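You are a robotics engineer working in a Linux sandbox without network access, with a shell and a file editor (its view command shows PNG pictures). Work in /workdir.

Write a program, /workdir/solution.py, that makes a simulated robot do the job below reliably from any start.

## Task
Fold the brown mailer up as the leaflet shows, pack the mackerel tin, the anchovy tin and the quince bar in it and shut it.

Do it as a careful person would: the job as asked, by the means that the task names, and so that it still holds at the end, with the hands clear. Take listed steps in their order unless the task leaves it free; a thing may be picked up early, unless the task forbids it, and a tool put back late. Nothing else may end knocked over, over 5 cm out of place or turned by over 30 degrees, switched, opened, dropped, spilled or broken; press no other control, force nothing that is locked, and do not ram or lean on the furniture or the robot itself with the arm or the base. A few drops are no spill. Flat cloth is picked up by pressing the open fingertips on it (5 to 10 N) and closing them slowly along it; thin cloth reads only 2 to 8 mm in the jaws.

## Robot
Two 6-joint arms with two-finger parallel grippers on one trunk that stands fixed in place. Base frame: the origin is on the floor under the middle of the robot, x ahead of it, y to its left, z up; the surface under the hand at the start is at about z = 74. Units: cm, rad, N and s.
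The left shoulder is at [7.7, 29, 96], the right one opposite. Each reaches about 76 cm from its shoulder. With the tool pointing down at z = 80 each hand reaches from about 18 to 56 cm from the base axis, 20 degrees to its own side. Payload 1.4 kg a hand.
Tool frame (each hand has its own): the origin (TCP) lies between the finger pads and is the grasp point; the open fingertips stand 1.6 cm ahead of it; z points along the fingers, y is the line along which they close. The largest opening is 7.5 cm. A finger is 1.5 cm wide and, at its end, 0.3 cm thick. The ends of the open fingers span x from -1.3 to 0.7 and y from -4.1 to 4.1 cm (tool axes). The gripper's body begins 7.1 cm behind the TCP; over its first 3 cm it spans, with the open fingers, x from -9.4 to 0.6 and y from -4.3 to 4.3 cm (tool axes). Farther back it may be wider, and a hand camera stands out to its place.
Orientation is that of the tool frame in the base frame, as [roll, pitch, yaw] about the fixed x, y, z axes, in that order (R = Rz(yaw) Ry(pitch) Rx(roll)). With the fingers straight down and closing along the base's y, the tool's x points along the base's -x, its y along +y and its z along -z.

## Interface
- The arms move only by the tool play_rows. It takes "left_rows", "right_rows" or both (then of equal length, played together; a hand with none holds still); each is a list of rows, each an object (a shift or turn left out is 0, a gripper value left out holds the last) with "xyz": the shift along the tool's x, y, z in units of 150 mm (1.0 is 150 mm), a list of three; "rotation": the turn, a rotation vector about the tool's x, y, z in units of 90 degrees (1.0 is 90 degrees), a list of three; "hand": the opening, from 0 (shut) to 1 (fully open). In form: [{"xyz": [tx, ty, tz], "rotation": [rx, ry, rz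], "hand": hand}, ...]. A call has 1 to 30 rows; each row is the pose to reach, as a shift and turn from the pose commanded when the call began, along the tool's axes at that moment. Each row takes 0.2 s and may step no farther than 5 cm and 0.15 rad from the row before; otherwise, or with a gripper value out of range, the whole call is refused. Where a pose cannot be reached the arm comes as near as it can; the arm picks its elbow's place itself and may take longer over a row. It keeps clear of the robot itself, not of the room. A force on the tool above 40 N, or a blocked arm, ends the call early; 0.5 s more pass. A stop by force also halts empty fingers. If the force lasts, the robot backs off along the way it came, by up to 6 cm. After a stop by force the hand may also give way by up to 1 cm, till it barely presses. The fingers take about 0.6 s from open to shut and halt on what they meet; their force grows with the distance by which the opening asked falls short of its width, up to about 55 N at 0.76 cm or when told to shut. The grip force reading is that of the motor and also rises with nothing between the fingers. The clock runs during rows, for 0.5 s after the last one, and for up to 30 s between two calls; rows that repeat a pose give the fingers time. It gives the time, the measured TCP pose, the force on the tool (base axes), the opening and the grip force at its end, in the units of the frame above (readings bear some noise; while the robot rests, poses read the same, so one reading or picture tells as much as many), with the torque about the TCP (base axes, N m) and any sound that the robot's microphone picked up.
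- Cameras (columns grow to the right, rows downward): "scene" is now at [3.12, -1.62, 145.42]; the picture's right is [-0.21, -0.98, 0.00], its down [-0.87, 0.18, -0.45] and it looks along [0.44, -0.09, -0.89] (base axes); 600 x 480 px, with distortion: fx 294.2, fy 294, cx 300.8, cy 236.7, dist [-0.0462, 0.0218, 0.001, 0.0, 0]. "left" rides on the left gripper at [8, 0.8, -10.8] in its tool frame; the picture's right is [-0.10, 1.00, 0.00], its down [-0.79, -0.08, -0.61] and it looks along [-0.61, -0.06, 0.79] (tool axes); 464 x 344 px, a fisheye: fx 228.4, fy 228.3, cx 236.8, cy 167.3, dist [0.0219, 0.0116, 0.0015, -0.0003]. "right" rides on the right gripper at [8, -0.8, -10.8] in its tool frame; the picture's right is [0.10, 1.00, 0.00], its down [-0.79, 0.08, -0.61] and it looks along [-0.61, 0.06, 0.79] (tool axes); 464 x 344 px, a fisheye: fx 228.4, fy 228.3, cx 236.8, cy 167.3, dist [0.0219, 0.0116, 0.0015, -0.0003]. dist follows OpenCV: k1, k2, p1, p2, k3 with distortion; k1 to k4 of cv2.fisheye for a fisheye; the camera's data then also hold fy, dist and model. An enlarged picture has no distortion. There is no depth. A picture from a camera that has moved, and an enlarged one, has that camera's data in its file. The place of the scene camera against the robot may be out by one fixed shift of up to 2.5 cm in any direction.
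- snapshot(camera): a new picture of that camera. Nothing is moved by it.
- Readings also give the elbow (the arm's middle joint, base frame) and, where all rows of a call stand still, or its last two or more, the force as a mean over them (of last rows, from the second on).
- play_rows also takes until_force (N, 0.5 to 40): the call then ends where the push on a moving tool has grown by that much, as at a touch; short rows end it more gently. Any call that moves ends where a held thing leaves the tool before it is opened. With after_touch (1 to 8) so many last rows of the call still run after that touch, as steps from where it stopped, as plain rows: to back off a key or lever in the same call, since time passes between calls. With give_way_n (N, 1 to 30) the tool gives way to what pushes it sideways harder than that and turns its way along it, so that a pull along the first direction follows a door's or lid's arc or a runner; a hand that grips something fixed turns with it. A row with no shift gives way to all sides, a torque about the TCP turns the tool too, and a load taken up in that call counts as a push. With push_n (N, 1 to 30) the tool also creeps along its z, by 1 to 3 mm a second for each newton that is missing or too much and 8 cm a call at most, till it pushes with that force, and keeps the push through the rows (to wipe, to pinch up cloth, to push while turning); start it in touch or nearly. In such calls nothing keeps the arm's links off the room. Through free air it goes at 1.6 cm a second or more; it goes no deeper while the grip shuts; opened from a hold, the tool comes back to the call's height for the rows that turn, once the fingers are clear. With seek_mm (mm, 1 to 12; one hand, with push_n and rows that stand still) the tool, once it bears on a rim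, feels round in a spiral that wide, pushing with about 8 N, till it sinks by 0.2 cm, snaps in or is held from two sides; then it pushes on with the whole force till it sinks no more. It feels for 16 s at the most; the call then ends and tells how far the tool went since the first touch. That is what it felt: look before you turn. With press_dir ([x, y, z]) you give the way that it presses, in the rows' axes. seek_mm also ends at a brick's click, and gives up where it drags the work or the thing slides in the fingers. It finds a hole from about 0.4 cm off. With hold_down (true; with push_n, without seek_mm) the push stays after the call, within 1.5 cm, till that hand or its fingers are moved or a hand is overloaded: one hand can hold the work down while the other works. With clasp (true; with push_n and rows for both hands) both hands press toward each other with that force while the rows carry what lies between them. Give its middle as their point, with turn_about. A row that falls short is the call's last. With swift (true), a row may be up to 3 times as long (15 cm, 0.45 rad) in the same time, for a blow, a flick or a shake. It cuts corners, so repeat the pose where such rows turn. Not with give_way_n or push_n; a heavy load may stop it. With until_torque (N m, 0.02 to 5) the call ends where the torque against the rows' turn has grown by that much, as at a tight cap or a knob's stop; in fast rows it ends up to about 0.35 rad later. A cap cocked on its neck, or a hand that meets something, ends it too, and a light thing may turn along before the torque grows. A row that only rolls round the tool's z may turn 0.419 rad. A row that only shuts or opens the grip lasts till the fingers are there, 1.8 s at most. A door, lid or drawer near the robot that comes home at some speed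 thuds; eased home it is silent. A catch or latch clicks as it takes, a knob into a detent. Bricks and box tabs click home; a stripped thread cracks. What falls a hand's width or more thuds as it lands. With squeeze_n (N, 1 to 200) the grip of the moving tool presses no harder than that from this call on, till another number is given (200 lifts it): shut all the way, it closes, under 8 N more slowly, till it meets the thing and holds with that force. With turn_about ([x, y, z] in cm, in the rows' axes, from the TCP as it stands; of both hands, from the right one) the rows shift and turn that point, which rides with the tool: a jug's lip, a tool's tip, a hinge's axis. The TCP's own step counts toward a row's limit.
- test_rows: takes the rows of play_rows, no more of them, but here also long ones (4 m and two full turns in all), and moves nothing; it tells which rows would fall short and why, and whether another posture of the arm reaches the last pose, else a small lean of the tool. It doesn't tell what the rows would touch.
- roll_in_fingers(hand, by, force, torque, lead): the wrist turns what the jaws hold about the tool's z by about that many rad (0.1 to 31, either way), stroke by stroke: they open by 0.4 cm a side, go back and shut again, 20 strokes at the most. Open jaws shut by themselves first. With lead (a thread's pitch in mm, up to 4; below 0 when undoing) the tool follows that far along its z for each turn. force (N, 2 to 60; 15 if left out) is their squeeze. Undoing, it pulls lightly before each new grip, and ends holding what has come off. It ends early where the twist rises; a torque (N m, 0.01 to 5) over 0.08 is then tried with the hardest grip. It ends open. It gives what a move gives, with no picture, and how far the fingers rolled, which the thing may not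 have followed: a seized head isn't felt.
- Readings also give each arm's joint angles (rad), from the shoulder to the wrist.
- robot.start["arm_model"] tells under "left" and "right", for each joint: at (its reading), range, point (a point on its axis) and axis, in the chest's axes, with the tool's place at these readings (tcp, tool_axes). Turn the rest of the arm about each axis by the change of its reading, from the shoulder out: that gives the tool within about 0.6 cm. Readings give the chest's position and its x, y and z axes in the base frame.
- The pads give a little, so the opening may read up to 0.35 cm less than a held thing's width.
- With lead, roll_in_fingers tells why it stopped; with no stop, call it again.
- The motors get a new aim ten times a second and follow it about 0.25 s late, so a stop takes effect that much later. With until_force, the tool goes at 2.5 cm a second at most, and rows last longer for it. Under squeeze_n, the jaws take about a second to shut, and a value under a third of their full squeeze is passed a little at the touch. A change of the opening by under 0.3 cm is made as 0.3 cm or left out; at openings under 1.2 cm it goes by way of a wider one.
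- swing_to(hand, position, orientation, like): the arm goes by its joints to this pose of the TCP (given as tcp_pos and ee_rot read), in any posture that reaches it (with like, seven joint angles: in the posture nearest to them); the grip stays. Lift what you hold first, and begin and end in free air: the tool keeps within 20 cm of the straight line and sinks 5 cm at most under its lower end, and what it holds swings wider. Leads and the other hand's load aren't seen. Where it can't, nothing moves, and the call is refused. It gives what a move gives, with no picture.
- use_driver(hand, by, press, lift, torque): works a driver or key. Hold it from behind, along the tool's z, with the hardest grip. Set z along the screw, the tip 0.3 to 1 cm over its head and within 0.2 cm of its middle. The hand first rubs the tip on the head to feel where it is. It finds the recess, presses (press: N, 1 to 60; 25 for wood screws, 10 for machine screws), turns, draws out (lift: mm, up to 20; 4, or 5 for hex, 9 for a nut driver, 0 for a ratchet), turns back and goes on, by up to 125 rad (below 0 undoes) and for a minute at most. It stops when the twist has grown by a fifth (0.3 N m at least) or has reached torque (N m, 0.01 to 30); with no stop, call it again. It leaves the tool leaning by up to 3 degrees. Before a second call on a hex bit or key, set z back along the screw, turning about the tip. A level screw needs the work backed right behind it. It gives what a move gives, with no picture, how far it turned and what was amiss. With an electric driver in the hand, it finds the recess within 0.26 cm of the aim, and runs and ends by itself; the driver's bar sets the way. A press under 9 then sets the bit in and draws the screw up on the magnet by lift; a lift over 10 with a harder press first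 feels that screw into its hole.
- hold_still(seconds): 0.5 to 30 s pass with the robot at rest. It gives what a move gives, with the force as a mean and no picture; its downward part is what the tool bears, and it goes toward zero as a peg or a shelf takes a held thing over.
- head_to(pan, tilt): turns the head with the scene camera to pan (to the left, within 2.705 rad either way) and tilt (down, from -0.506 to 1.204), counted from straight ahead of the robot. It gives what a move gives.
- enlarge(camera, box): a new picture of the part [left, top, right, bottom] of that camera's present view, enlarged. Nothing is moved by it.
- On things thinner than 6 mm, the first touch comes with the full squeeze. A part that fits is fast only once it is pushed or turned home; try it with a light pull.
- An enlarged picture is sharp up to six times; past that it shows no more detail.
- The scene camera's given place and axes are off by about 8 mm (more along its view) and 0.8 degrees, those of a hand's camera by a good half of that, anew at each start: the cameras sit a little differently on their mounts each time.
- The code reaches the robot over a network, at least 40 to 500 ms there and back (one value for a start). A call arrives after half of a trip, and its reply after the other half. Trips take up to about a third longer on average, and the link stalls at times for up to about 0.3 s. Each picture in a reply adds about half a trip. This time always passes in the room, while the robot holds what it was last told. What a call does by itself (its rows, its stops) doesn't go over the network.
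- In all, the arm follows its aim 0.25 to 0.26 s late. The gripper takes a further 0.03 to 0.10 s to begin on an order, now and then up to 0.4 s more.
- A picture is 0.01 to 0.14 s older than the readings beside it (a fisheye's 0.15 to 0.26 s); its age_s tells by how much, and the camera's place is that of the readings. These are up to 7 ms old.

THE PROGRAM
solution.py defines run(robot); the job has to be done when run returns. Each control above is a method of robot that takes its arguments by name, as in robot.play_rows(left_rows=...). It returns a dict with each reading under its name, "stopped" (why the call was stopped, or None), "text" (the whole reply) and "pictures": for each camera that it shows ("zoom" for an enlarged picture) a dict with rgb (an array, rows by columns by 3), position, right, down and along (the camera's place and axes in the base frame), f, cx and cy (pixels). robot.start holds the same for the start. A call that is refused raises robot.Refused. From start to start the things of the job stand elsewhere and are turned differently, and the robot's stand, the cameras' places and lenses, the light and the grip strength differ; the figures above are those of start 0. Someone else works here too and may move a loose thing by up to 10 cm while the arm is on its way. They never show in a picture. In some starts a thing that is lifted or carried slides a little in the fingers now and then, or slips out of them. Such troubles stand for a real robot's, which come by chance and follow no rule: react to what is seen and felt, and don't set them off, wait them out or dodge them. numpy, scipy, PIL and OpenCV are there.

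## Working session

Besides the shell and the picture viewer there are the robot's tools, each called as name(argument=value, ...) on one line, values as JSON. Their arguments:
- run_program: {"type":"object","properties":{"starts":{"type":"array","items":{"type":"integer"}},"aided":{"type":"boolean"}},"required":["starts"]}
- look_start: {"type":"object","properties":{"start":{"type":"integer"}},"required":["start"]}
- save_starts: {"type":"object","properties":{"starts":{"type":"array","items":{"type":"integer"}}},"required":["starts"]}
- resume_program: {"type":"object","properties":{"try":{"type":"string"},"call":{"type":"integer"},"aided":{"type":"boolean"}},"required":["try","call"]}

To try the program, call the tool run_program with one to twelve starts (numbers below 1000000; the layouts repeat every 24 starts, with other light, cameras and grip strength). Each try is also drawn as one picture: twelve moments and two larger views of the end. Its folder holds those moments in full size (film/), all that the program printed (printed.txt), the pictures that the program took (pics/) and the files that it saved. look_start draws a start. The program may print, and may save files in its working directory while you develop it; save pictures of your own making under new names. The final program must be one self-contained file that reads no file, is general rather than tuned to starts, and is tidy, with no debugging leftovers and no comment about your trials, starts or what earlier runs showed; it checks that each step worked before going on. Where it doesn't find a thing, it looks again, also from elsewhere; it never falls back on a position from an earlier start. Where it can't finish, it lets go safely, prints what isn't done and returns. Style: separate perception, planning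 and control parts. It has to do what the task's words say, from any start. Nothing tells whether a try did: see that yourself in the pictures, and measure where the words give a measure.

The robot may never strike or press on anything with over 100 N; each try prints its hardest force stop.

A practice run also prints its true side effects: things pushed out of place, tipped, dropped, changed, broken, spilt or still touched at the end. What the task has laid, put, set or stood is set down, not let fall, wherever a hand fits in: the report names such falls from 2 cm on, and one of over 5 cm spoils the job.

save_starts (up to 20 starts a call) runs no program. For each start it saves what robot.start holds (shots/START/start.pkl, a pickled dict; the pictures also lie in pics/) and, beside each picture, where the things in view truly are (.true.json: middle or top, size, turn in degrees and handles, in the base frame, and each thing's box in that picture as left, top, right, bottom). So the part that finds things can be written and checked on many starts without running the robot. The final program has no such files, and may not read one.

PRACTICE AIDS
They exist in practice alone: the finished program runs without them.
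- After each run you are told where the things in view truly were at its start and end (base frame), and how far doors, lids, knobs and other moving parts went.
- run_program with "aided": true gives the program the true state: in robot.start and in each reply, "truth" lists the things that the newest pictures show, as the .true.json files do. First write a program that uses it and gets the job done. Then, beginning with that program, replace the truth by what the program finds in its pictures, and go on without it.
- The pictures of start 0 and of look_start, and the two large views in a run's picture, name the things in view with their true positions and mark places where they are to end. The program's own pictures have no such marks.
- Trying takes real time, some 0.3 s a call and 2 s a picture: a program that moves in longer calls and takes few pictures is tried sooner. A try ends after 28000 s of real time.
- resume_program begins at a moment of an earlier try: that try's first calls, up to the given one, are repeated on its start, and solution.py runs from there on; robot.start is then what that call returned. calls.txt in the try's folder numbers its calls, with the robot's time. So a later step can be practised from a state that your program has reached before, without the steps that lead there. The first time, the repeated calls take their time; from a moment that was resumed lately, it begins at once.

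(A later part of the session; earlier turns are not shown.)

```bash
cd /workdir && ls && ls src dev && wc -l src/*.py
```

```text
__pycache__
dev
log.txt
pics
py
runs
shots
solution.py
src
start0
tmp
dev:
b.sh
e1.py
e2.py
e3.py
e4.py
e5.py
ed.py
kin.py
lg
loc.py
log.py
many.sh
mock.py
model.py
mont.py
mot.py
recs.py
res
s1.py
s2.py
s3.py
s4.py
sim.py
util.py
view.py

src:
0_base.py
1_percep.py
2_fit.py
3_plan.py
4_arms.py
5_job.py
b.sh
   263 src/0_base.py
   294 src/1_percep.py
   131 src/2_fit.py
   747 src/3_plan.py
   305 src/4_arms.py
   314 src/5_job.py
  2054 total
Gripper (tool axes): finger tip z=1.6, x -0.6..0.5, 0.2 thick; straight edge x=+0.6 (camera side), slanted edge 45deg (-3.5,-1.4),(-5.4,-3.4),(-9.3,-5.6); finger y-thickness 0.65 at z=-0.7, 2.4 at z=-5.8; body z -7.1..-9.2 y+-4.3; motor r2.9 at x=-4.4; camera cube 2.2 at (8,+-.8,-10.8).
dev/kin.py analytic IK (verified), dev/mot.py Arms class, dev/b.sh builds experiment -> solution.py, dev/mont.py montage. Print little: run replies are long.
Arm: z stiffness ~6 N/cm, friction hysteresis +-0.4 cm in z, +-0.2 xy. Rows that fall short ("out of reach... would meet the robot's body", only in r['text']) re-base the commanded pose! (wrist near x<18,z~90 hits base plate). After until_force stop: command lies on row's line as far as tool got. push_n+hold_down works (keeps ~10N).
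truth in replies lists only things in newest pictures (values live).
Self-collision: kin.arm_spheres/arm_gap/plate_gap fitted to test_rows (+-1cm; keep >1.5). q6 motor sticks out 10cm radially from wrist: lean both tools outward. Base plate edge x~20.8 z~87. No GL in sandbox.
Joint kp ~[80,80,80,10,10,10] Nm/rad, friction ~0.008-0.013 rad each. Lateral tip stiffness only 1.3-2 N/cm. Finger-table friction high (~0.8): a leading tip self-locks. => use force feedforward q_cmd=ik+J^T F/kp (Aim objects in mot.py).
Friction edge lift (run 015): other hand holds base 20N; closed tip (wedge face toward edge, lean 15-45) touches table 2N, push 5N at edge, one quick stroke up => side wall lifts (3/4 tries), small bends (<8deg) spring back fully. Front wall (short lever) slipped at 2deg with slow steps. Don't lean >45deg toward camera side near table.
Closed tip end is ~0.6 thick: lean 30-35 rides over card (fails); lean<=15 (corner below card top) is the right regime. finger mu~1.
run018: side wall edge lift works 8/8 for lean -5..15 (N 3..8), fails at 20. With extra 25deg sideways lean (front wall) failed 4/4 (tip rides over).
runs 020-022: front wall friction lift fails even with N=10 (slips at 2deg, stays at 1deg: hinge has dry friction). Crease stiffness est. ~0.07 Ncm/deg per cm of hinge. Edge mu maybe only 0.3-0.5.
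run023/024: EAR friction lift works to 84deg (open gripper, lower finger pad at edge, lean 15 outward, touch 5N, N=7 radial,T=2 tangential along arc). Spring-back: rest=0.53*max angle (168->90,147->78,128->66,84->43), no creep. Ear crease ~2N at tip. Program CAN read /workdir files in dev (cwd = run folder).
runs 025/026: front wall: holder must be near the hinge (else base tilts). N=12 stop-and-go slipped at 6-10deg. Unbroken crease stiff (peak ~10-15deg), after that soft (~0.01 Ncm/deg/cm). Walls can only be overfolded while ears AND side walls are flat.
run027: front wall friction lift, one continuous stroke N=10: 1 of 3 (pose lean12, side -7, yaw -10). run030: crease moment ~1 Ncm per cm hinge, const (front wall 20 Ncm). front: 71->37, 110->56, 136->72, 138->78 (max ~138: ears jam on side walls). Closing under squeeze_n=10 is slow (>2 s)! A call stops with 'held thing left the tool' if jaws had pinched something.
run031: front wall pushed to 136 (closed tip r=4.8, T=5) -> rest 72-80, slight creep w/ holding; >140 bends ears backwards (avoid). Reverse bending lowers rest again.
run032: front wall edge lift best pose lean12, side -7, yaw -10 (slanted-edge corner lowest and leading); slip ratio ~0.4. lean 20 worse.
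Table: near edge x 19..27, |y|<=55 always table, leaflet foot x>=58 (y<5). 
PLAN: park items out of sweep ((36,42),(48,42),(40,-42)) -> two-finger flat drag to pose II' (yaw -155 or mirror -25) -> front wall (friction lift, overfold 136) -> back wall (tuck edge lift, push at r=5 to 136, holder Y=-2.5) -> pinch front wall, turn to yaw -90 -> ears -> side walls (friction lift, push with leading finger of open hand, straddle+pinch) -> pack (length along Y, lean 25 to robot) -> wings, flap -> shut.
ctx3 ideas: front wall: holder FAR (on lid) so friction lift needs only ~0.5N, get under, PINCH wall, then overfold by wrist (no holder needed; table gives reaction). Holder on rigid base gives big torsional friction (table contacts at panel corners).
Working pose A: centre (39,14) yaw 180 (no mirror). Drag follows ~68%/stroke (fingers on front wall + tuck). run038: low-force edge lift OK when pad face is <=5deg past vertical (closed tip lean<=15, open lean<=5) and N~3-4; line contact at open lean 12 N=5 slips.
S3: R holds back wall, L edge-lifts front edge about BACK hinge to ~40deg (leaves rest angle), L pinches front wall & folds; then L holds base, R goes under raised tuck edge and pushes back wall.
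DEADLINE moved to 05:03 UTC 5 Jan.
run040 edge-lift battery: OPEN gripper lower pad, lean 8..14 with skew (side 7, yaw 10, either sign) 16/16; closed tip unreliable.
run043: WORKS: edge_lift (open, N=8, tool barely rotating) to 54deg -> B rest 9; pinch front wall at lean 45 (grip reads 0.26 vs 0 empty), wrist-fold to 133 -> rest 67. Blank then tips onto lid side (base tilted 14). dev/s1.py has the steps; ck()/load() checkpoints in util.py; dev/mock.py x y yaw = offline reach check.
```

```bash
cd /workdir && cat src/5_job.py
```

```text
class Job:
    """The steps in their order. Each is checked by a look and tried again if it has not worked."""

    # Where the goods are set down in the box: x, y and the height of what they lie on.
    SPOTS = {MACKEREL: (-3.3, 0.8, CARD), ANCHOVY: (3.7, 0.8, CARD), QUINCE: (-3.3, 0.8, CARD + MACKEREL.height)}

    def __init__(self, robot):
        self.arms = Arms(robot)
        self.eyes = Eyes(self.arms)
        self.mailer = None
        self.places = {}
        self.unsure = ()
        self.wing_pressed = False

    def achieve(self, what, is_done, action, creases=(), tries=3):
        """Repeats an action until it shows as done. `creases` are those that it may leave at any angle."""
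        self.unsure = creases
        for attempt in itertools.count():
            if is_done():
                return
            if attempt == tries:
                raise Mishap(f'could not {what}')
            try:
                action(attempt)
            except Mishap as mishap:
                print(f'Trying to {what}: {mishap}.')
                self.arms.withdraw()
                if self.mailer:
                    self.look()

    def look(self, expected=(), pose=None, unsure=None):
        """Brings what is known of the mailer up to date, and gives its pose."""
        moved = {} if pose is None else dict(zip(('x', 'y', 'yaw'), pose))
        guess, unsure = self.mailer.but({**dict(expected), **moved}), self.unsure if unsure is None else unsure
        unchanged = guess.but({name: self.mailer[name] for name in (*POSE_KINDS, *unsure)})
        self.mailer = self.eyes.follow_mailer([guess] + [unchanged] * (unchanged != guess), unsure)
        return self.mailer.pose

    def note(self, angles):
        self.mailer = self.mailer.but(angles)

    def lies_at(self, goal, distance=2.0, angle=5.0):
        return math.dist(self.mailer.pose[:2], goal[:2]) < distance and abs(wrap(self.mailer['yaw'] - goal[2])) < angle

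    def let_go(self, *hands):
        for hand in hands:
            self.arms.run(plan_let_go(hand, self.arms.aims[hand]))
        self.arms.run(plan_rest(*hands))

    # ---- Getting ready

    def stand_ready(self):
        for hand in SIDE:
            self.arms.swing(hand, rest_aim(hand))
        self.eyes.turn_head()

    def get_ready(self):
        self.stand_ready()
        self.achieve('measure the arms', lambda: self.mailer, self.calibrate)
        self.achieve('lay the blank ready', lambda: not self.goods_in_the_way() and self.lies_at(FLAT_POSE, 1.6),
                     self.make_room, tries=28)

    def calibrate(self, _):
        self.mailer = self.eyes.calibrate()

    def goods_in_the_way(self):
        self.places = {good: self.eyes.find_good(good) for good in GOODS}
        return [good for good in GOODS if not out_of_the_way(self.places[good])]

    def make_room(self, attempt):
        """Parks the nearest good that is in the way or, once there is none, slides the blank."""
        waiting = [good for good in GOODS if not out_of_the_way(self.places[good])]
        if waiting:
            self.park(min(waiting, key=lambda good: reach_to(self.places[good])))
            self.look()
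        else:
            self.slide_blank(min(6 + attempt / 2, 12))

    def slide_blank(self, press):
        self.arms.run(plan_slide_blank(self.mailer.pose, FLAT_POSE, press), plan_rest())
        self.look(pose=self.eyes.find_blank().pose)

    # ---- The goods

    def others_than(self, good):
        return [place for other, place in self.places.items() if other != good]

    def park(self, good):
        place, others = self.places[good], self.others_than(good)
        hand = hand_for(place)
        if grip_on(hand, place) is None:
            self.arms.run(plan_slide(hand, good, place, parking_place(place, self.mailer, others)))
        else:
            grip = self.pick_up(hand, good, LEANS)
            goal = np.append(parking_place(place, self.mailer, others, grip[3]), grip[3])
            self.arms.run(plan_carry(hand, good, grip, goal, others), plan_set_down(hand, good, grasp_aim(goal)))
        self.arms.run(plan_rest(hand))

    def pick_up(self, hand, good, leans):
        """Grasps a good, after a last look with the hand's camera, and gives the grip."""
        place = self.places[good]
        for _ in range(3):
            grip = None if place is None else grip_on(hand, place, leans)
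            if grip is None:
                break
            self.arms.run(plan_approach(hand, grip))
            place = self.eyes.good_near(good, grip, hand)
            if place is not None and math.dist(place[:2], grip[:2]) < 2 and abs(wrap(2 * (place[2] - grip[2]))) < 24:
                grip[:3] = *place[:2], grip[2] + wrap(2 * (place[2] - grip[2])) / 2
                self.arms.run(plan_grasp(hand, good, grip))
                return grip
        raise Mishap(f'the {good.name} is no longer where it was seen')

    def packed(self, good):
        """Looks for a good, first in the box, and tells whether it lies there."""
        frame = Frame(self.mailer.pose)
        place = self.eyes.good_near(good, frame.point(*self.SPOTS[good]), floor=self.SPOTS[good][2])
        self.places[good] = self.eyes.find_good(good) if place is None else place
        x, y, _ = frame.local(on_table(self.places[good]))
        return abs(x) < 8 and abs(y) < 5

    def put_in(self, good):
        hand = hand_for(self.places[good])
        if grip_on(hand, self.places[good], [PACKING_LEAN]) is None:
            self.park(good)
            return
        spot = np.array(self.SPOTS[good])
        if good == QUINCE:
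            spot[0] = Frame(self.mailer.pose).local(on_table(self.places[MACKEREL]))[0]
        grip = self.pick_up(hand, good, [PACKING_LEAN])
        self.arms.run(plan_carry(hand, good, grip, beside_box(hand, self.mailer.pose), self.others_than(good)))
        self.arms.run(plan_into_box(hand, good, self.look(), spot), plan_rest(hand))
        self.look()

    def pack(self):
        for good in GOODS:
            self.achieve(f'pack the {good.name}', lambda: self.packed(good), lambda _: self.put_in(good), ('back',), 12)

    # ---- Folding

    def raise_front_wall(self, attempt):
        if self.mailer['front'] > 35:
            self.grip_front('left', 56)
        elif self.lies_at(FLAT_POSE, 2.2, 7):
            pose = self.mailer.pose
            self.arms.run(plan_lift_front_edge(pose, attempt))
            self.arms.run(plan_take_front_edge(pose, self.arms.aims['right']))
        else:
            return self.slide_blank(9)
        self.arms.run(plan_fold_front_wall(self.look({'front': 50, 'back': 7, 'tilt': 8})))
        self.note({'left front ear': -11, 'right front ear': -11})
        self.slide_box('left', self.look({'front': 85, 'back': 12, 'tilt': 2}, PRESSING_POSE), LID_POSE)

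    def grip_front(self, hand, upright=85, press=0):
        self.arms.run(plan_grip_front(hand, Frame(self.mailer.pose, 'left'), self.mailer, upright, press, lean=0))

    def raise_back_wall(self, attempt):
        angle = self.mailer['back']
        if angle < 40 or not self.lies_at(LID_POSE, 4, 10):
            if not self.arms.holds('left', FRONT_WALL):
                self.grip_front('left', press=3)
                self.slide_box('left', self.look({'front': 85, 'tilt': 2}), LID_POSE)
            if angle < 40:
                self.arms.run(plan_reach_under_lid(self.mailer.pose))
            self.arms.run(plan_let_go('left', self.arms.aims['left'], 2.3, 5.5))
        self.arms.run(plan_hold_base(self.mailer.pose, 5 if angle < 40 else 25))
        self.note({'tilt': 0})
        pose = self.look({'front': 65}, unsure=WALLS)
        self.arms.run(plan_fold_back_wall(pose, angle, attempt, self.arms.aims['left']), plan_rest())
        self.look({'back': 86, 'left back ear': -14, 'right back ear': -14}, unsure=WALLS)

    def slide_box(self, hand, pose, goal):
        self.arms.run(plan_slide_box(hand, self.arms.aims[hand], pose, goal))
        self.look({'front': 85}, goal)

    def turn_box(self, _):
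        hand, goal = ('right', WORK_POSE) if self.lies_at(WORK_POSE, 15, 45) else ('left', HALFWAY_POSE)
        self.grip_front(hand)
        self.arms.run(plan_slide_box(hand, self.arms.aims[hand], self.mailer.pose, goal))
        self.let_go(hand)
        self.look({'front': 83}, goal)

    def fold_ears(self, side, ends):
        frame = Frame(self.mailer.pose, side)
        self.arms.run(plan_press(frame.far, base_hold(frame), 11),
                      *(plan_fold_ear(frame, end, self.mailer[end]) for end in ends),
                      plan_rest(frame.near), plan_lift_off(frame.far, base_hold(frame), 12), plan_rest(frame.far))
        self.look({f'{side} {end} ear': 87 for end in ends})

    def open_ears(self, side):
        return [end for end in ('back', 'front') if self.mailer[f'{side} {end} ear'] < 70]

    def side_locked(self, side):
        """Only a side whose tabs are in their slots stays upright by itself."""
        return self.mailer[f'{side} outer'] > 78

    def side_bend(self, side):
        return sum(self.mailer[f'{side} {part}'] for part in ('outer', 'top', 'inner'))

    def hold_front(self, side):
        """The far hand takes the front wall, unless it has it, and holds it upright. Gives the frame."""
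        frame = Frame(self.mailer.pose, side)
        if not self.arms.holds(frame.far, FRONT_WALL):
            self.arms.run(plan_grip_front(frame.far, frame, self.mailer, press=8))
            self.look({'front': 88})
        return Frame(self.mailer.pose, side)

    def lift_side(self, side):
        self.arms.run(plan_lift_side(self.hold_front(side)), plan_rest(side))
        self.look({f'{side} outer': 14})

    def roll_side(self, side):
        frame, clicks = self.hold_front(side), self.arms.clicks
        if self.side_bend(side) - self.mailer[f'{side} outer'] > 45:
            self.arms.run(plan_regain_side(frame, self.mailer[f'{side} outer']))
        else:
            if not self.side_locked(frame.far) and self.side_bend(side) < 28:
                self.arms.run(plan_right_wall(frame, 'back', self.mailer['back']))
            self.arms.run(plan_turn_side_over(frame))
        self.arms.run(plan_roll_side_down(frame))
        for count, squeeze in enumerate((14, 12, 16, 12, 16, 10)):
            if self.arms.clicks >= clicks + 2:
                break
            if count == 3 and not self.side_locked(frame.far):
                # A back wall that leans outward lifts its ear into the fold.
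                self.let_go(frame.far)
                self.arms.run(plan_right_wall(Frame(self.mailer.pose, frame.far), 'back', 80), plan_rest(frame.far),
                              plan_grip_front(frame.far, frame, Mailer(front=87), press=15))
            self.arms.run(plan_lock_side(frame, squeeze))
        self.arms.run(plan_leave_side(frame), plan_rest(side))
        locked = {f'{side} outer': 90, f'{side} top': 80, f'{side} inner': 99, f'{side} front ear': 90, f'{side} back ear': 90}
        self.look({'front': 90, 'back': 90, **locked})
        if self.side_locked(side):
            if self.arms.clicks < clicks + 2:
                self.arms.run(plan_press_ridge(Frame(self.mailer.pose, side)), plan_rest(side))
            self.let_go(frame.far)
            self.look(locked)
        if self.side_locked(side):
            self.note(locked)

    def fold(self):
        self.achieve('raise the front wall', lambda: self.mailer['front'] > 60, self.raise_front_wall, (*WALLS, 'tilt'), 10)
        self.achieve('raise the back wall', lambda: self.mailer['back'] > 82, self.raise_back_wall, (*WALLS, 'tilt'), 4)
        self.achieve('turn the box', lambda: self.lies_at(WORK_POSE), self.turn_box, WALLS, 5)
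        for side in ('left', 'right'):
            self.achieve(f'fold the {side} ears in', lambda: not self.open_ears(side),
                         lambda _: self.fold_ears(side, self.open_ears(side)),
                         (*WALLS, f'{side} front ear', f'{side} back ear'))
            self.note({f'{side} {end} ear': 88 for end in END})
        for side in ('right', 'left'):
            creases = *WALLS, f'{side} outer', f'{side} top', f'{side} inner'
            self.achieve(f'lift the {side} wall', lambda: self.side_bend(side) > 6, lambda _: self.lift_side(side), creases[:3])
            self.achieve(f'lock the {side} wall', lambda: self.side_locked(side), lambda _: self.roll_side(side), creases, 4)

    # ---- Shutting

    def fold_left_wing(self, _):
        frame = Frame(self.mailer.pose, 'left')
        self.arms.run(plan_hold_packed_box(frame), plan_fold_wing(frame, self.mailer['left wing']))
        self.wing_pressed = True
        self.arms.run(plan_leave_wing(frame), plan_rest('left'))
        self.look({'left wing': 96})

    def place_for_shutting(self, _):
        if not self.arms.holds('right', FRONT_WALL):
            self.arms.run(plan_hold_packed_box(Frame(self.mailer.pose, 'left')))
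        self.arms.run(plan_slide_box('right', self.arms.aims['right'], self.mailer.pose, SHUTTING_POSE))
        self.let_go('right')
        self.look(pose=SHUTTING_POSE)

    def lid_is_shut(self):
        if self.mailer['lid'] > 25:
            self.mailer = self.eyes.follow_lid(self.mailer)
        return self.mailer['lid'] > 84

    def shut_lid(self, _):
        frame, lid = Frame(self.mailer.pose), self.mailer['lid']
        if lid > 70:
            self.arms.run(plan_push_lid_down(frame, lid))
        else:
            if lid > 25:
                self.arms.run(plan_retake_lid(frame, lid))
            else:
                self.arms.run(plan_hold_packed_box(frame), plan_fold_wing(frame, self.mailer['right wing']), plan_take_lid(frame))
            self.arms.run(plan_lower_lid(frame, lid))
            frame = Frame(self.look({'right wing': 172, 'lid': LID_ON_FINGER}, unsure=()))
            self.arms.run(plan_crease_flap(frame, self.mailer['flap']))
            frame = Frame(self.look({'lid': LID_FOR_TUCKING, 'flap': max(self.mailer['flap'], 25)}, unsure=()))
            self.arms.run(plan_tuck_flap(frame, self.mailer['flap']), plan_press_lid_home(frame))
        self.arms.run(plan_rest())
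        self.look({'lid': 90, 'flap': 90, 'right wing': 100})

    def shut(self):
        self.achieve('fold the left wing', lambda: self.wing_pressed and self.mailer['left wing'] > 78, self.fold_left_wing,
                     ('left wing', 'lid'), 4)
        self.achieve('place the box for shutting', lambda: self.lies_at(SHUTTING_POSE) and not self.arms.holds('right', FRONT_WALL),
                     self.place_for_shutting, ('lid',), 4)
        self.achieve('shut the lid', self.lid_is_shut, self.shut_lid, ('lid', 'flap', 'right wing'), 4)

    def carry_out(self):
        stages = {'laying out the work': self.get_ready, 'folding the mailer': self.fold,
                  'packing the goods': self.pack, 'shutting the lid': self.shut}
        for index, stage in enumerate(stages.values()):
            try:
                stage()
            except Mishap as mishap:
                print(f'Stopped: {mishap}. Not done: {", ".join(list(stages)[index:])}.')
                self.arms.withdraw()
                return
        print('The mailer is folded, packed and shut.')


def run(robot):
    Job(robot).carry_out()
```

```bash
cd /workdir && cat src/4_arms.py
```

```text
# ======================================================================================
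# Control
# ======================================================================================

class Arms:
    """Plays moves. The joints are springs, so a force is had by commanding past the aim."""

    ROW_SHIFT, ROW_TURN, ROWS_A_CALL = 4.8, 8.3, 30

    def __init__(self, robot):
        self.robot = robot
        self.readings = robot.start
        self.errors = {hand: ArmErrors(hand) for hand in SIDE}
        self.commanded = {hand: self.read_pose(hand) for hand in SIDE}
        self.aims = {hand: self.present_aim(hand) for hand in SIDE}
        self.relaxed = set()
        self.clicks = 0

    def call(self, name, **arguments):
        try:
            reply = getattr(self.robot, name)(**arguments)
        except self.robot.Refused as refusal:
            raise Mishap(f'{name} was refused: {refusal}') from refusal
        if 'left_tcp_pos' in reply:
            self.readings = reply
        self.clicks += str(reply.get('heard')).count('click')
        return reply

    def read_pose(self, hand):
        return (np.array(self.readings[f'{hand}_tcp_pos'], float),
                Rotation.from_euler('xyz', self.readings[f'{hand}_ee_rot']).as_matrix())

    def joints(self, hand):
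        joints = inverse_kinematics(hand, *self.read_pose(hand))
        return np.delete(self.readings[f'{hand}_joint angles'], 2) if joints is None else joints

    def opening(self, hand):
        return self.readings[f'{hand}_grip_width']

    def present_aim(self, hand):
        position, rotation = self.errors[hand].true_pose(self.joints(hand))
        return Aim(position + rotation @ FINGERTIP, rotation)

    def lag(self, hand):
        """How far a hand has stayed behind its aim, in the direction in which it pushes."""
        aim, present = self.aims[hand], self.present_aim(hand)
        return (aim.point - present.position - present.rotation @ aim.tool_point) @ unit(aim.force)

    def joints_for(self, hand, aim):
        """The joint angles to command for an aim."""
        errors = self.errors[hand]
        joints = errors.joints_for(aim.position, aim.rotation)
        if joint_margin(joints) < -0.2:
            raise Mishap(f'the {hand} hand cannot reach {np.round(aim.point, 1)}')
        axes, points, _, _ = joint_chain(hand, joints + errors.offsets)
        give = np.cross(axes, aim.point - errors.shift - points) @ aim.force / JOINT_STIFFNESS
        for share in (1, 0.8, 0.6, 0.4, 0.2):
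            command = np.clip(joints + share * give, JOINT_LOW + 0.01, JOINT_HIGH - 0.01)
            if not give.any() or body_gap(*arm_spheres(hand, command)) > 1:
                break
        return command

    def command_for(self, hand, aim):
        return forward_kinematics(hand, self.joints_for(hand, aim))

    @staticmethod
    def rows_needed(starts, ends, shift, turn):
        return max([1] + [math.ceil(max(np.linalg.norm(end[0] - starts[hand][0]) / shift,
                                        np.linalg.norm(turn_vector(starts[hand][1].T @ end[1])) / turn))
                          for hand, end in ends.items()])

    def swing(self, hand, aim):
        joints = self.joints_for(hand, aim)
        position, rotation = forward_kinematics(hand, joints)
        reply = self.call('swing_to', hand=hand, position=position.tolist(), like=np.insert(joints, 2, 0).tolist(),
                          orientation=Rotation.from_matrix(rotation).as_euler('xyz').tolist())
        self.commanded[hand], self.aims[hand] = (position, rotation), aim
        self.check(reply)

    def note_stop(self):
        """After a stop, both hands are commanded to where they are, so that they press no more."""
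        self.commanded = {hand: self.read_pose(hand) for hand in SIDE}
        self.relaxed = {hand for hand in SIDE if np.any(self.aims[hand].force)}

    def check(self, reply):
        if reply['stopped'] or 'out of reach' in reply['text']:
            self.note_stop()
            raise Mishap(reply['stopped'] or 'a hand fell short of its aim')

    def rows_of(self, move):
        """A move cut into rows, each an aim for every hand that takes part."""
        rows, last = [], {hand: self.aims[hand].but() for hand in move.paths}
        for index in range(max(map(len, move.paths.values()))):
            goals = {hand: path[min(index, len(path) - 1)] for hand, path in move.paths.items()}
            count = self.rows_needed(*({hand: self.command_for(hand, aims[hand]) for hand in goals} for aims in (last, goals)),
                                     move.step, move.turn)
            rows += [{hand: last[hand].toward(goal, row / count) for hand, goal in goals.items()}
                     for row in range(1, count + 1)]
            last = rows[-1]
        return rows + rows[-1:] * move.wait

    def as_row(self, hand, position, rotation, opening):
        origin, axes = self.commanded[hand]
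        row = {'xyz': (axes.T @ (position - origin) / 15).tolist(), 'rotation': (turn_vector(axes.T @ rotation) / 90).tolist()}
        return row if opening is None else {**row, 'hand': min(float(opening) / FULL_OPENING, 1.0)}

    def play_some(self, rows, move):
        """Plays as many of a move's rows as one call takes, and gives the rest."""
        rows = [{**{hand: self.aims[hand].but() for hand in self.relaxed}, **row} for row in rows]
        hands, poses, used = list(rows[0]), [self.commanded], [0]
        while used[-1] < len(rows) and len(poses) <= self.ROWS_A_CALL:
            goals = {hand: self.command_for(hand, aim) for hand, aim in rows[used[-1]].items()}
            count = self.rows_needed(poses[-1], goals, self.ROW_SHIFT, self.ROW_TURN)
            steps = {hand: Aim(*poses[-1][hand][:2]).toward(Aim(*goal), 1 / count) for hand, goal in goals.items()}
            poses.append({hand: (step.point, step.rotation, rows[used[-1]][hand].opening) for hand, step in steps.items()})
            used.append(used[-1] + (count == 1))
        arguments = {f'{hand}_rows': [self.as_row(hand, *pose[hand]) for pose in poses[1:]] for hand in hands}
        if move.squeeze:
            arguments['squeeze_n'] = move.squeeze
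        reply = self.call('play_rows', **arguments)
        stop, self.relaxed = reply['stopped'] or '', set()
        if 'left the tool' in stop:
            # Card that gives way at the fingers stops a call, too. What has to be held is checked afterwards.
            self.note_stop()
            stopped_in = next((int(word) for word in stop.split() if word.isdigit()), 1)
            return rows[used[min(stopped_in, len(used) - 1) - 1]:]
        for hand in hands:
            self.commanded[hand], self.aims[hand] = poses[-1][hand][:2], rows[max(used[-1] - 1, 0)][hand]
        if stop and move.firm:
            self.aims.update({hand: self.aims[hand].slack() for hand in move.paths})
            self.note_stop()
            return []
        self.check(reply)
        return rows[used[-1]:]

    def play(self, move):
        if self.relaxed - set(move.paths) and move.squeeze:
            self.play(Move({hand: [self.aims[hand].but()] for hand in self.relaxed}))
        rows = self.play_some(self.rows_of(move), move)
        for _ in range(len(rows) + 5):
            rows = rows and self.play_some(rows, replace(move, squeeze=None))
        if rows:
            raise Mishap('a move keeps being stopped')
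        hand = next(iter(move.paths))
        while 0 < np.linalg.norm(self.aims[hand].force) < move.insist and self.lag(hand) > 0.7:
            aim = self.aims[hand]
            self.play(Move({hand: [aim.but(force=aim.force + 1.5 * unit(aim.force))]}, step=0.7))
        if move.holds and not self.holds(hand, move.holds):
            raise Mishap(f'the {hand} fingers stand {self.opening(hand)} cm apart, which does not fit the {move.holds[0]}')

    def holds(self, hand, thing):
        _, least, most = thing
        return least <= self.opening(hand) <= most

    def run(self, *plans):
        for move in itertools.chain(*plans):
            self.play(move)

    def withdraw(self):
        """Lets go, backs off along the fingers and takes both hands to rest. A hold on the box is given up last."""
        self.aims, self.relaxed = {hand: self.present_aim(hand) for hand in SIDE}, set()
        for hand in sorted(SIDE, key=lambda hand: (0.1 < self.opening(hand) < 0.75, -self.aims[hand].point[2])):
            here = self.aims[hand]
            if math.dist(here.point, rest_aim(hand).point) > 3:
                opening = np.interp(self.opening(hand), (0.08, 0.1, 0.75, 0.8), (0, 2.2, 2.7, 6.8))
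                clear = here.shifted(0.5 * UP).drawn_back(10)
                for move in (Move({hand: [here.but(opening=opening)]}, wait=4, squeeze=FULL_SQUEEZE), Move({hand: [clear]}),
                             Move({hand: [clear.shifted((2, 10 * SIDE[hand], 4))]}, step=3)):
                    try:
                        self.play(move)
                    except Mishap as mishap:
                        print(f'While backing off: {mishap}')
            self.swing(hand, rest_aim(hand))


class Eyes:
    """Takes pictures, corrects the cameras' places, and looks again where it does not find a thing."""

    HEAD_TILT = 1.05

    def __init__(self, arms):
        self.arms = arms
        self.correction = np.zeros(6)
        self.wide = None

    def picture(self, name, **arguments):
        pictures = self.arms.call(name, **arguments)['pictures']
        return View(pictures['zoom' if name == 'enlarge' else arguments['camera']])

    def turn_head(self, pan=0.0):
        self.arms.call('head_to', pan=pan, tilt=self.HEAD_TILT)
        self.wide = self.picture('snapshot', camera='scene')

    def hide_arm(self, view, hand, fingers_only=False):
        errors = self.arms.errors[hand]
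        centres, radii = arm_spheres(hand, self.arms.joints(hand) + errors.offsets, self.arms.opening(hand))
        chosen = radii < (0.5 if fingers_only else np.inf)
        view.cover(centres[chosen] + errors.shift, radii[chosen])

    def scene_view(self, points=None, margin=0):
        """The whole picture of the head's camera, or enlarged the part within `margin` pixels of some points."""
        if points is None:
            view = self.picture('snapshot', camera='scene')
        else:
            pixels = self.wide.pixels(np.atleast_2d(points))
            reach = min(np.ptp(pixels, axis=0).max() / 2 + margin, 200)
            middle = np.clip((pixels.min(0) + pixels.max(0)) / 2, reach, self.wide.size - reach)
            view = self.picture('enlarge', camera='scene', box=[int(edge) for edge in (*(middle - reach), *(middle + reach))])
        view.place = nudged(view.place, self.correction)
        for hand in SIDE:
            self.hide_arm(view, hand)
        return view

    def hand_view(self, hand):
        """A picture of a hand's camera, and where that camera is read to sit on the tool."""
        view = self.picture('snapshot', camera=hand)
        mount = mount_of(view, *self.arms.read_pose(hand))
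        view.place = hand_camera_place(self.arms.errors[hand], self.arms.joints(hand), mount)
        return view, mount

    def search(self, name, locate):
        """What `locate` finds in the head's view, else in the hands' views, else with the head turned."""
        found = locate(self.scene_view())
        for hand in SIDE:
            if found is None:
                found = locate(self.hand_view(hand)[0])
        for hand in SIDE:
            if found is None:
                self.arms.swing(hand, rest_aim(hand).shifted((0, -24 * SIDE[hand], 8)))
                self.turn_head(0.6 * SIDE[hand])
                found = locate(self.scene_view())
                self.arms.swing(hand, rest_aim(hand))
                self.turn_head()
        if found is None:
            raise Mishap(f'the {name} is nowhere to be seen')
        return found

    def find_blank(self):
        return self.search('flat mailer', locate_blank)

    def find_good(self, good):
        place = self.search(good.name, lambda view: locate_good(view, good))
        closer = self.good_near(good, place)
        return place if closer is None else closer

    def good_near(self, good, place, hand=None, floor=0.0):
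        view = self.hand_view(hand)[0] if hand else self.scene_view(on_table(place), 80)
        return locate_good(view, good, place, floor)

    def mailer_view(self, guesses, unsure):
        """An enlarged picture that holds the mailer, however the unsure creases stand."""
        shapes = guesses + [guesses[0].but(dict.fromkeys(unsure, 0))]
        return self.scene_view(np.vstack([cut_edges(shape)[0] for shape in shapes]), 20)

    def follow_mailer(self, guesses, unsure):
        """Fits the mailer where it is guessed to be or, if it is not there, wherever it lies on the table."""
        evidence = CardEvidence(self.mailer_view(guesses, unsure), guesses[0])
        found = fit_mailer(evidence, guesses, unsure)
        if evidence.misfit(found) > 25:
            wide = CardEvidence(self.scene_view(), found)
            found = fit_mailer(wide, [found] + [one for shape in guesses for one in likely_placings(wide, shape)], unsure)
            evidence = CardEvidence(self.mailer_view([found], unsure), found)
            found = fit_mailer(evidence, [found], unsure)
        if evidence.misfit(found) > 90:
            raise Mishap('the mailer is not to be seen in any shape that it should have')
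        return found

    def follow_lid(self, mailer):
        """Measures the lid and its flap from the side. From above, a lid that is ajar looks much like a shut one."""
        self.arms.play(Move({'left': [side_view_aim(Frame(mailer.pose))]}, step=4.5, wait=2))
        view = self.hand_view('left')[0]
        self.hide_arm(view, 'right')
        self.hide_arm(view, 'left', fingers_only=True)
        self.arms.run(plan_rest('left'))
        guesses = [mailer.but({'lid': lid, 'flap': flap, 'right wing': 100}) for lid, flap in ((90, 90), (55, 10), (55, 60))]
        found = fit_mailer(CardEvidence(view, mailer), guesses, ('lid', 'flap'))
        return mailer.but({crease: found[crease] for crease in ('lid', 'flap', 'right wing')})

    def calibrate(self):
        """Measures the errors of both arms and of the head's camera on the flat blank, and gives the blank."""
        self.correction = np.zeros(6)
        blank = self.find_blank()
        middle, sightings = Frame(blank.pose).point(*PIVOT), {hand: [] for hand in SIDE}
        before = self.scene_view(middle, 125)
        place, share = camera_over_blank(before, blank, before.place)
        for hand in SIDE:
            self.arms.errors[hand] = ArmErrors(hand)
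            for aim in calibration_aims(hand, blank):
                self.arms.swing(hand, aim)
                view, mount = self.hand_view(hand)
                seen, fitting = camera_over_blank(view, blank, swivel_onto_blank(view, blank))
                if fitting > 0.3:
                    sightings[hand].append(Sighting(view, self.arms.joints(hand), mount, seen))
            self.arms.swing(hand, rest_aim(hand))
        later, later_share = camera_over_blank(self.scene_view(middle, 125), blank, place)
        rim = rim_of(blank)[0]
        if min(share, later_share) < 0.45 or abs(before.pixels(rim, later) - before.pixels(rim, place)).max() > 2.5:
            raise Mishap('the blank has not lain still in plain view')
        if min(map(len, sightings.values())) < 4:
            raise Mishap("a hand's camera has not shown the blank well")
        self.arms.errors, pose = fit_arm_errors(sightings, blank.pose)
        self.correction = place_change(before.place, carried_along(place, blank.pose, pose))
        return Mailer(zip(('x', 'y', 'yaw'), pose))
```

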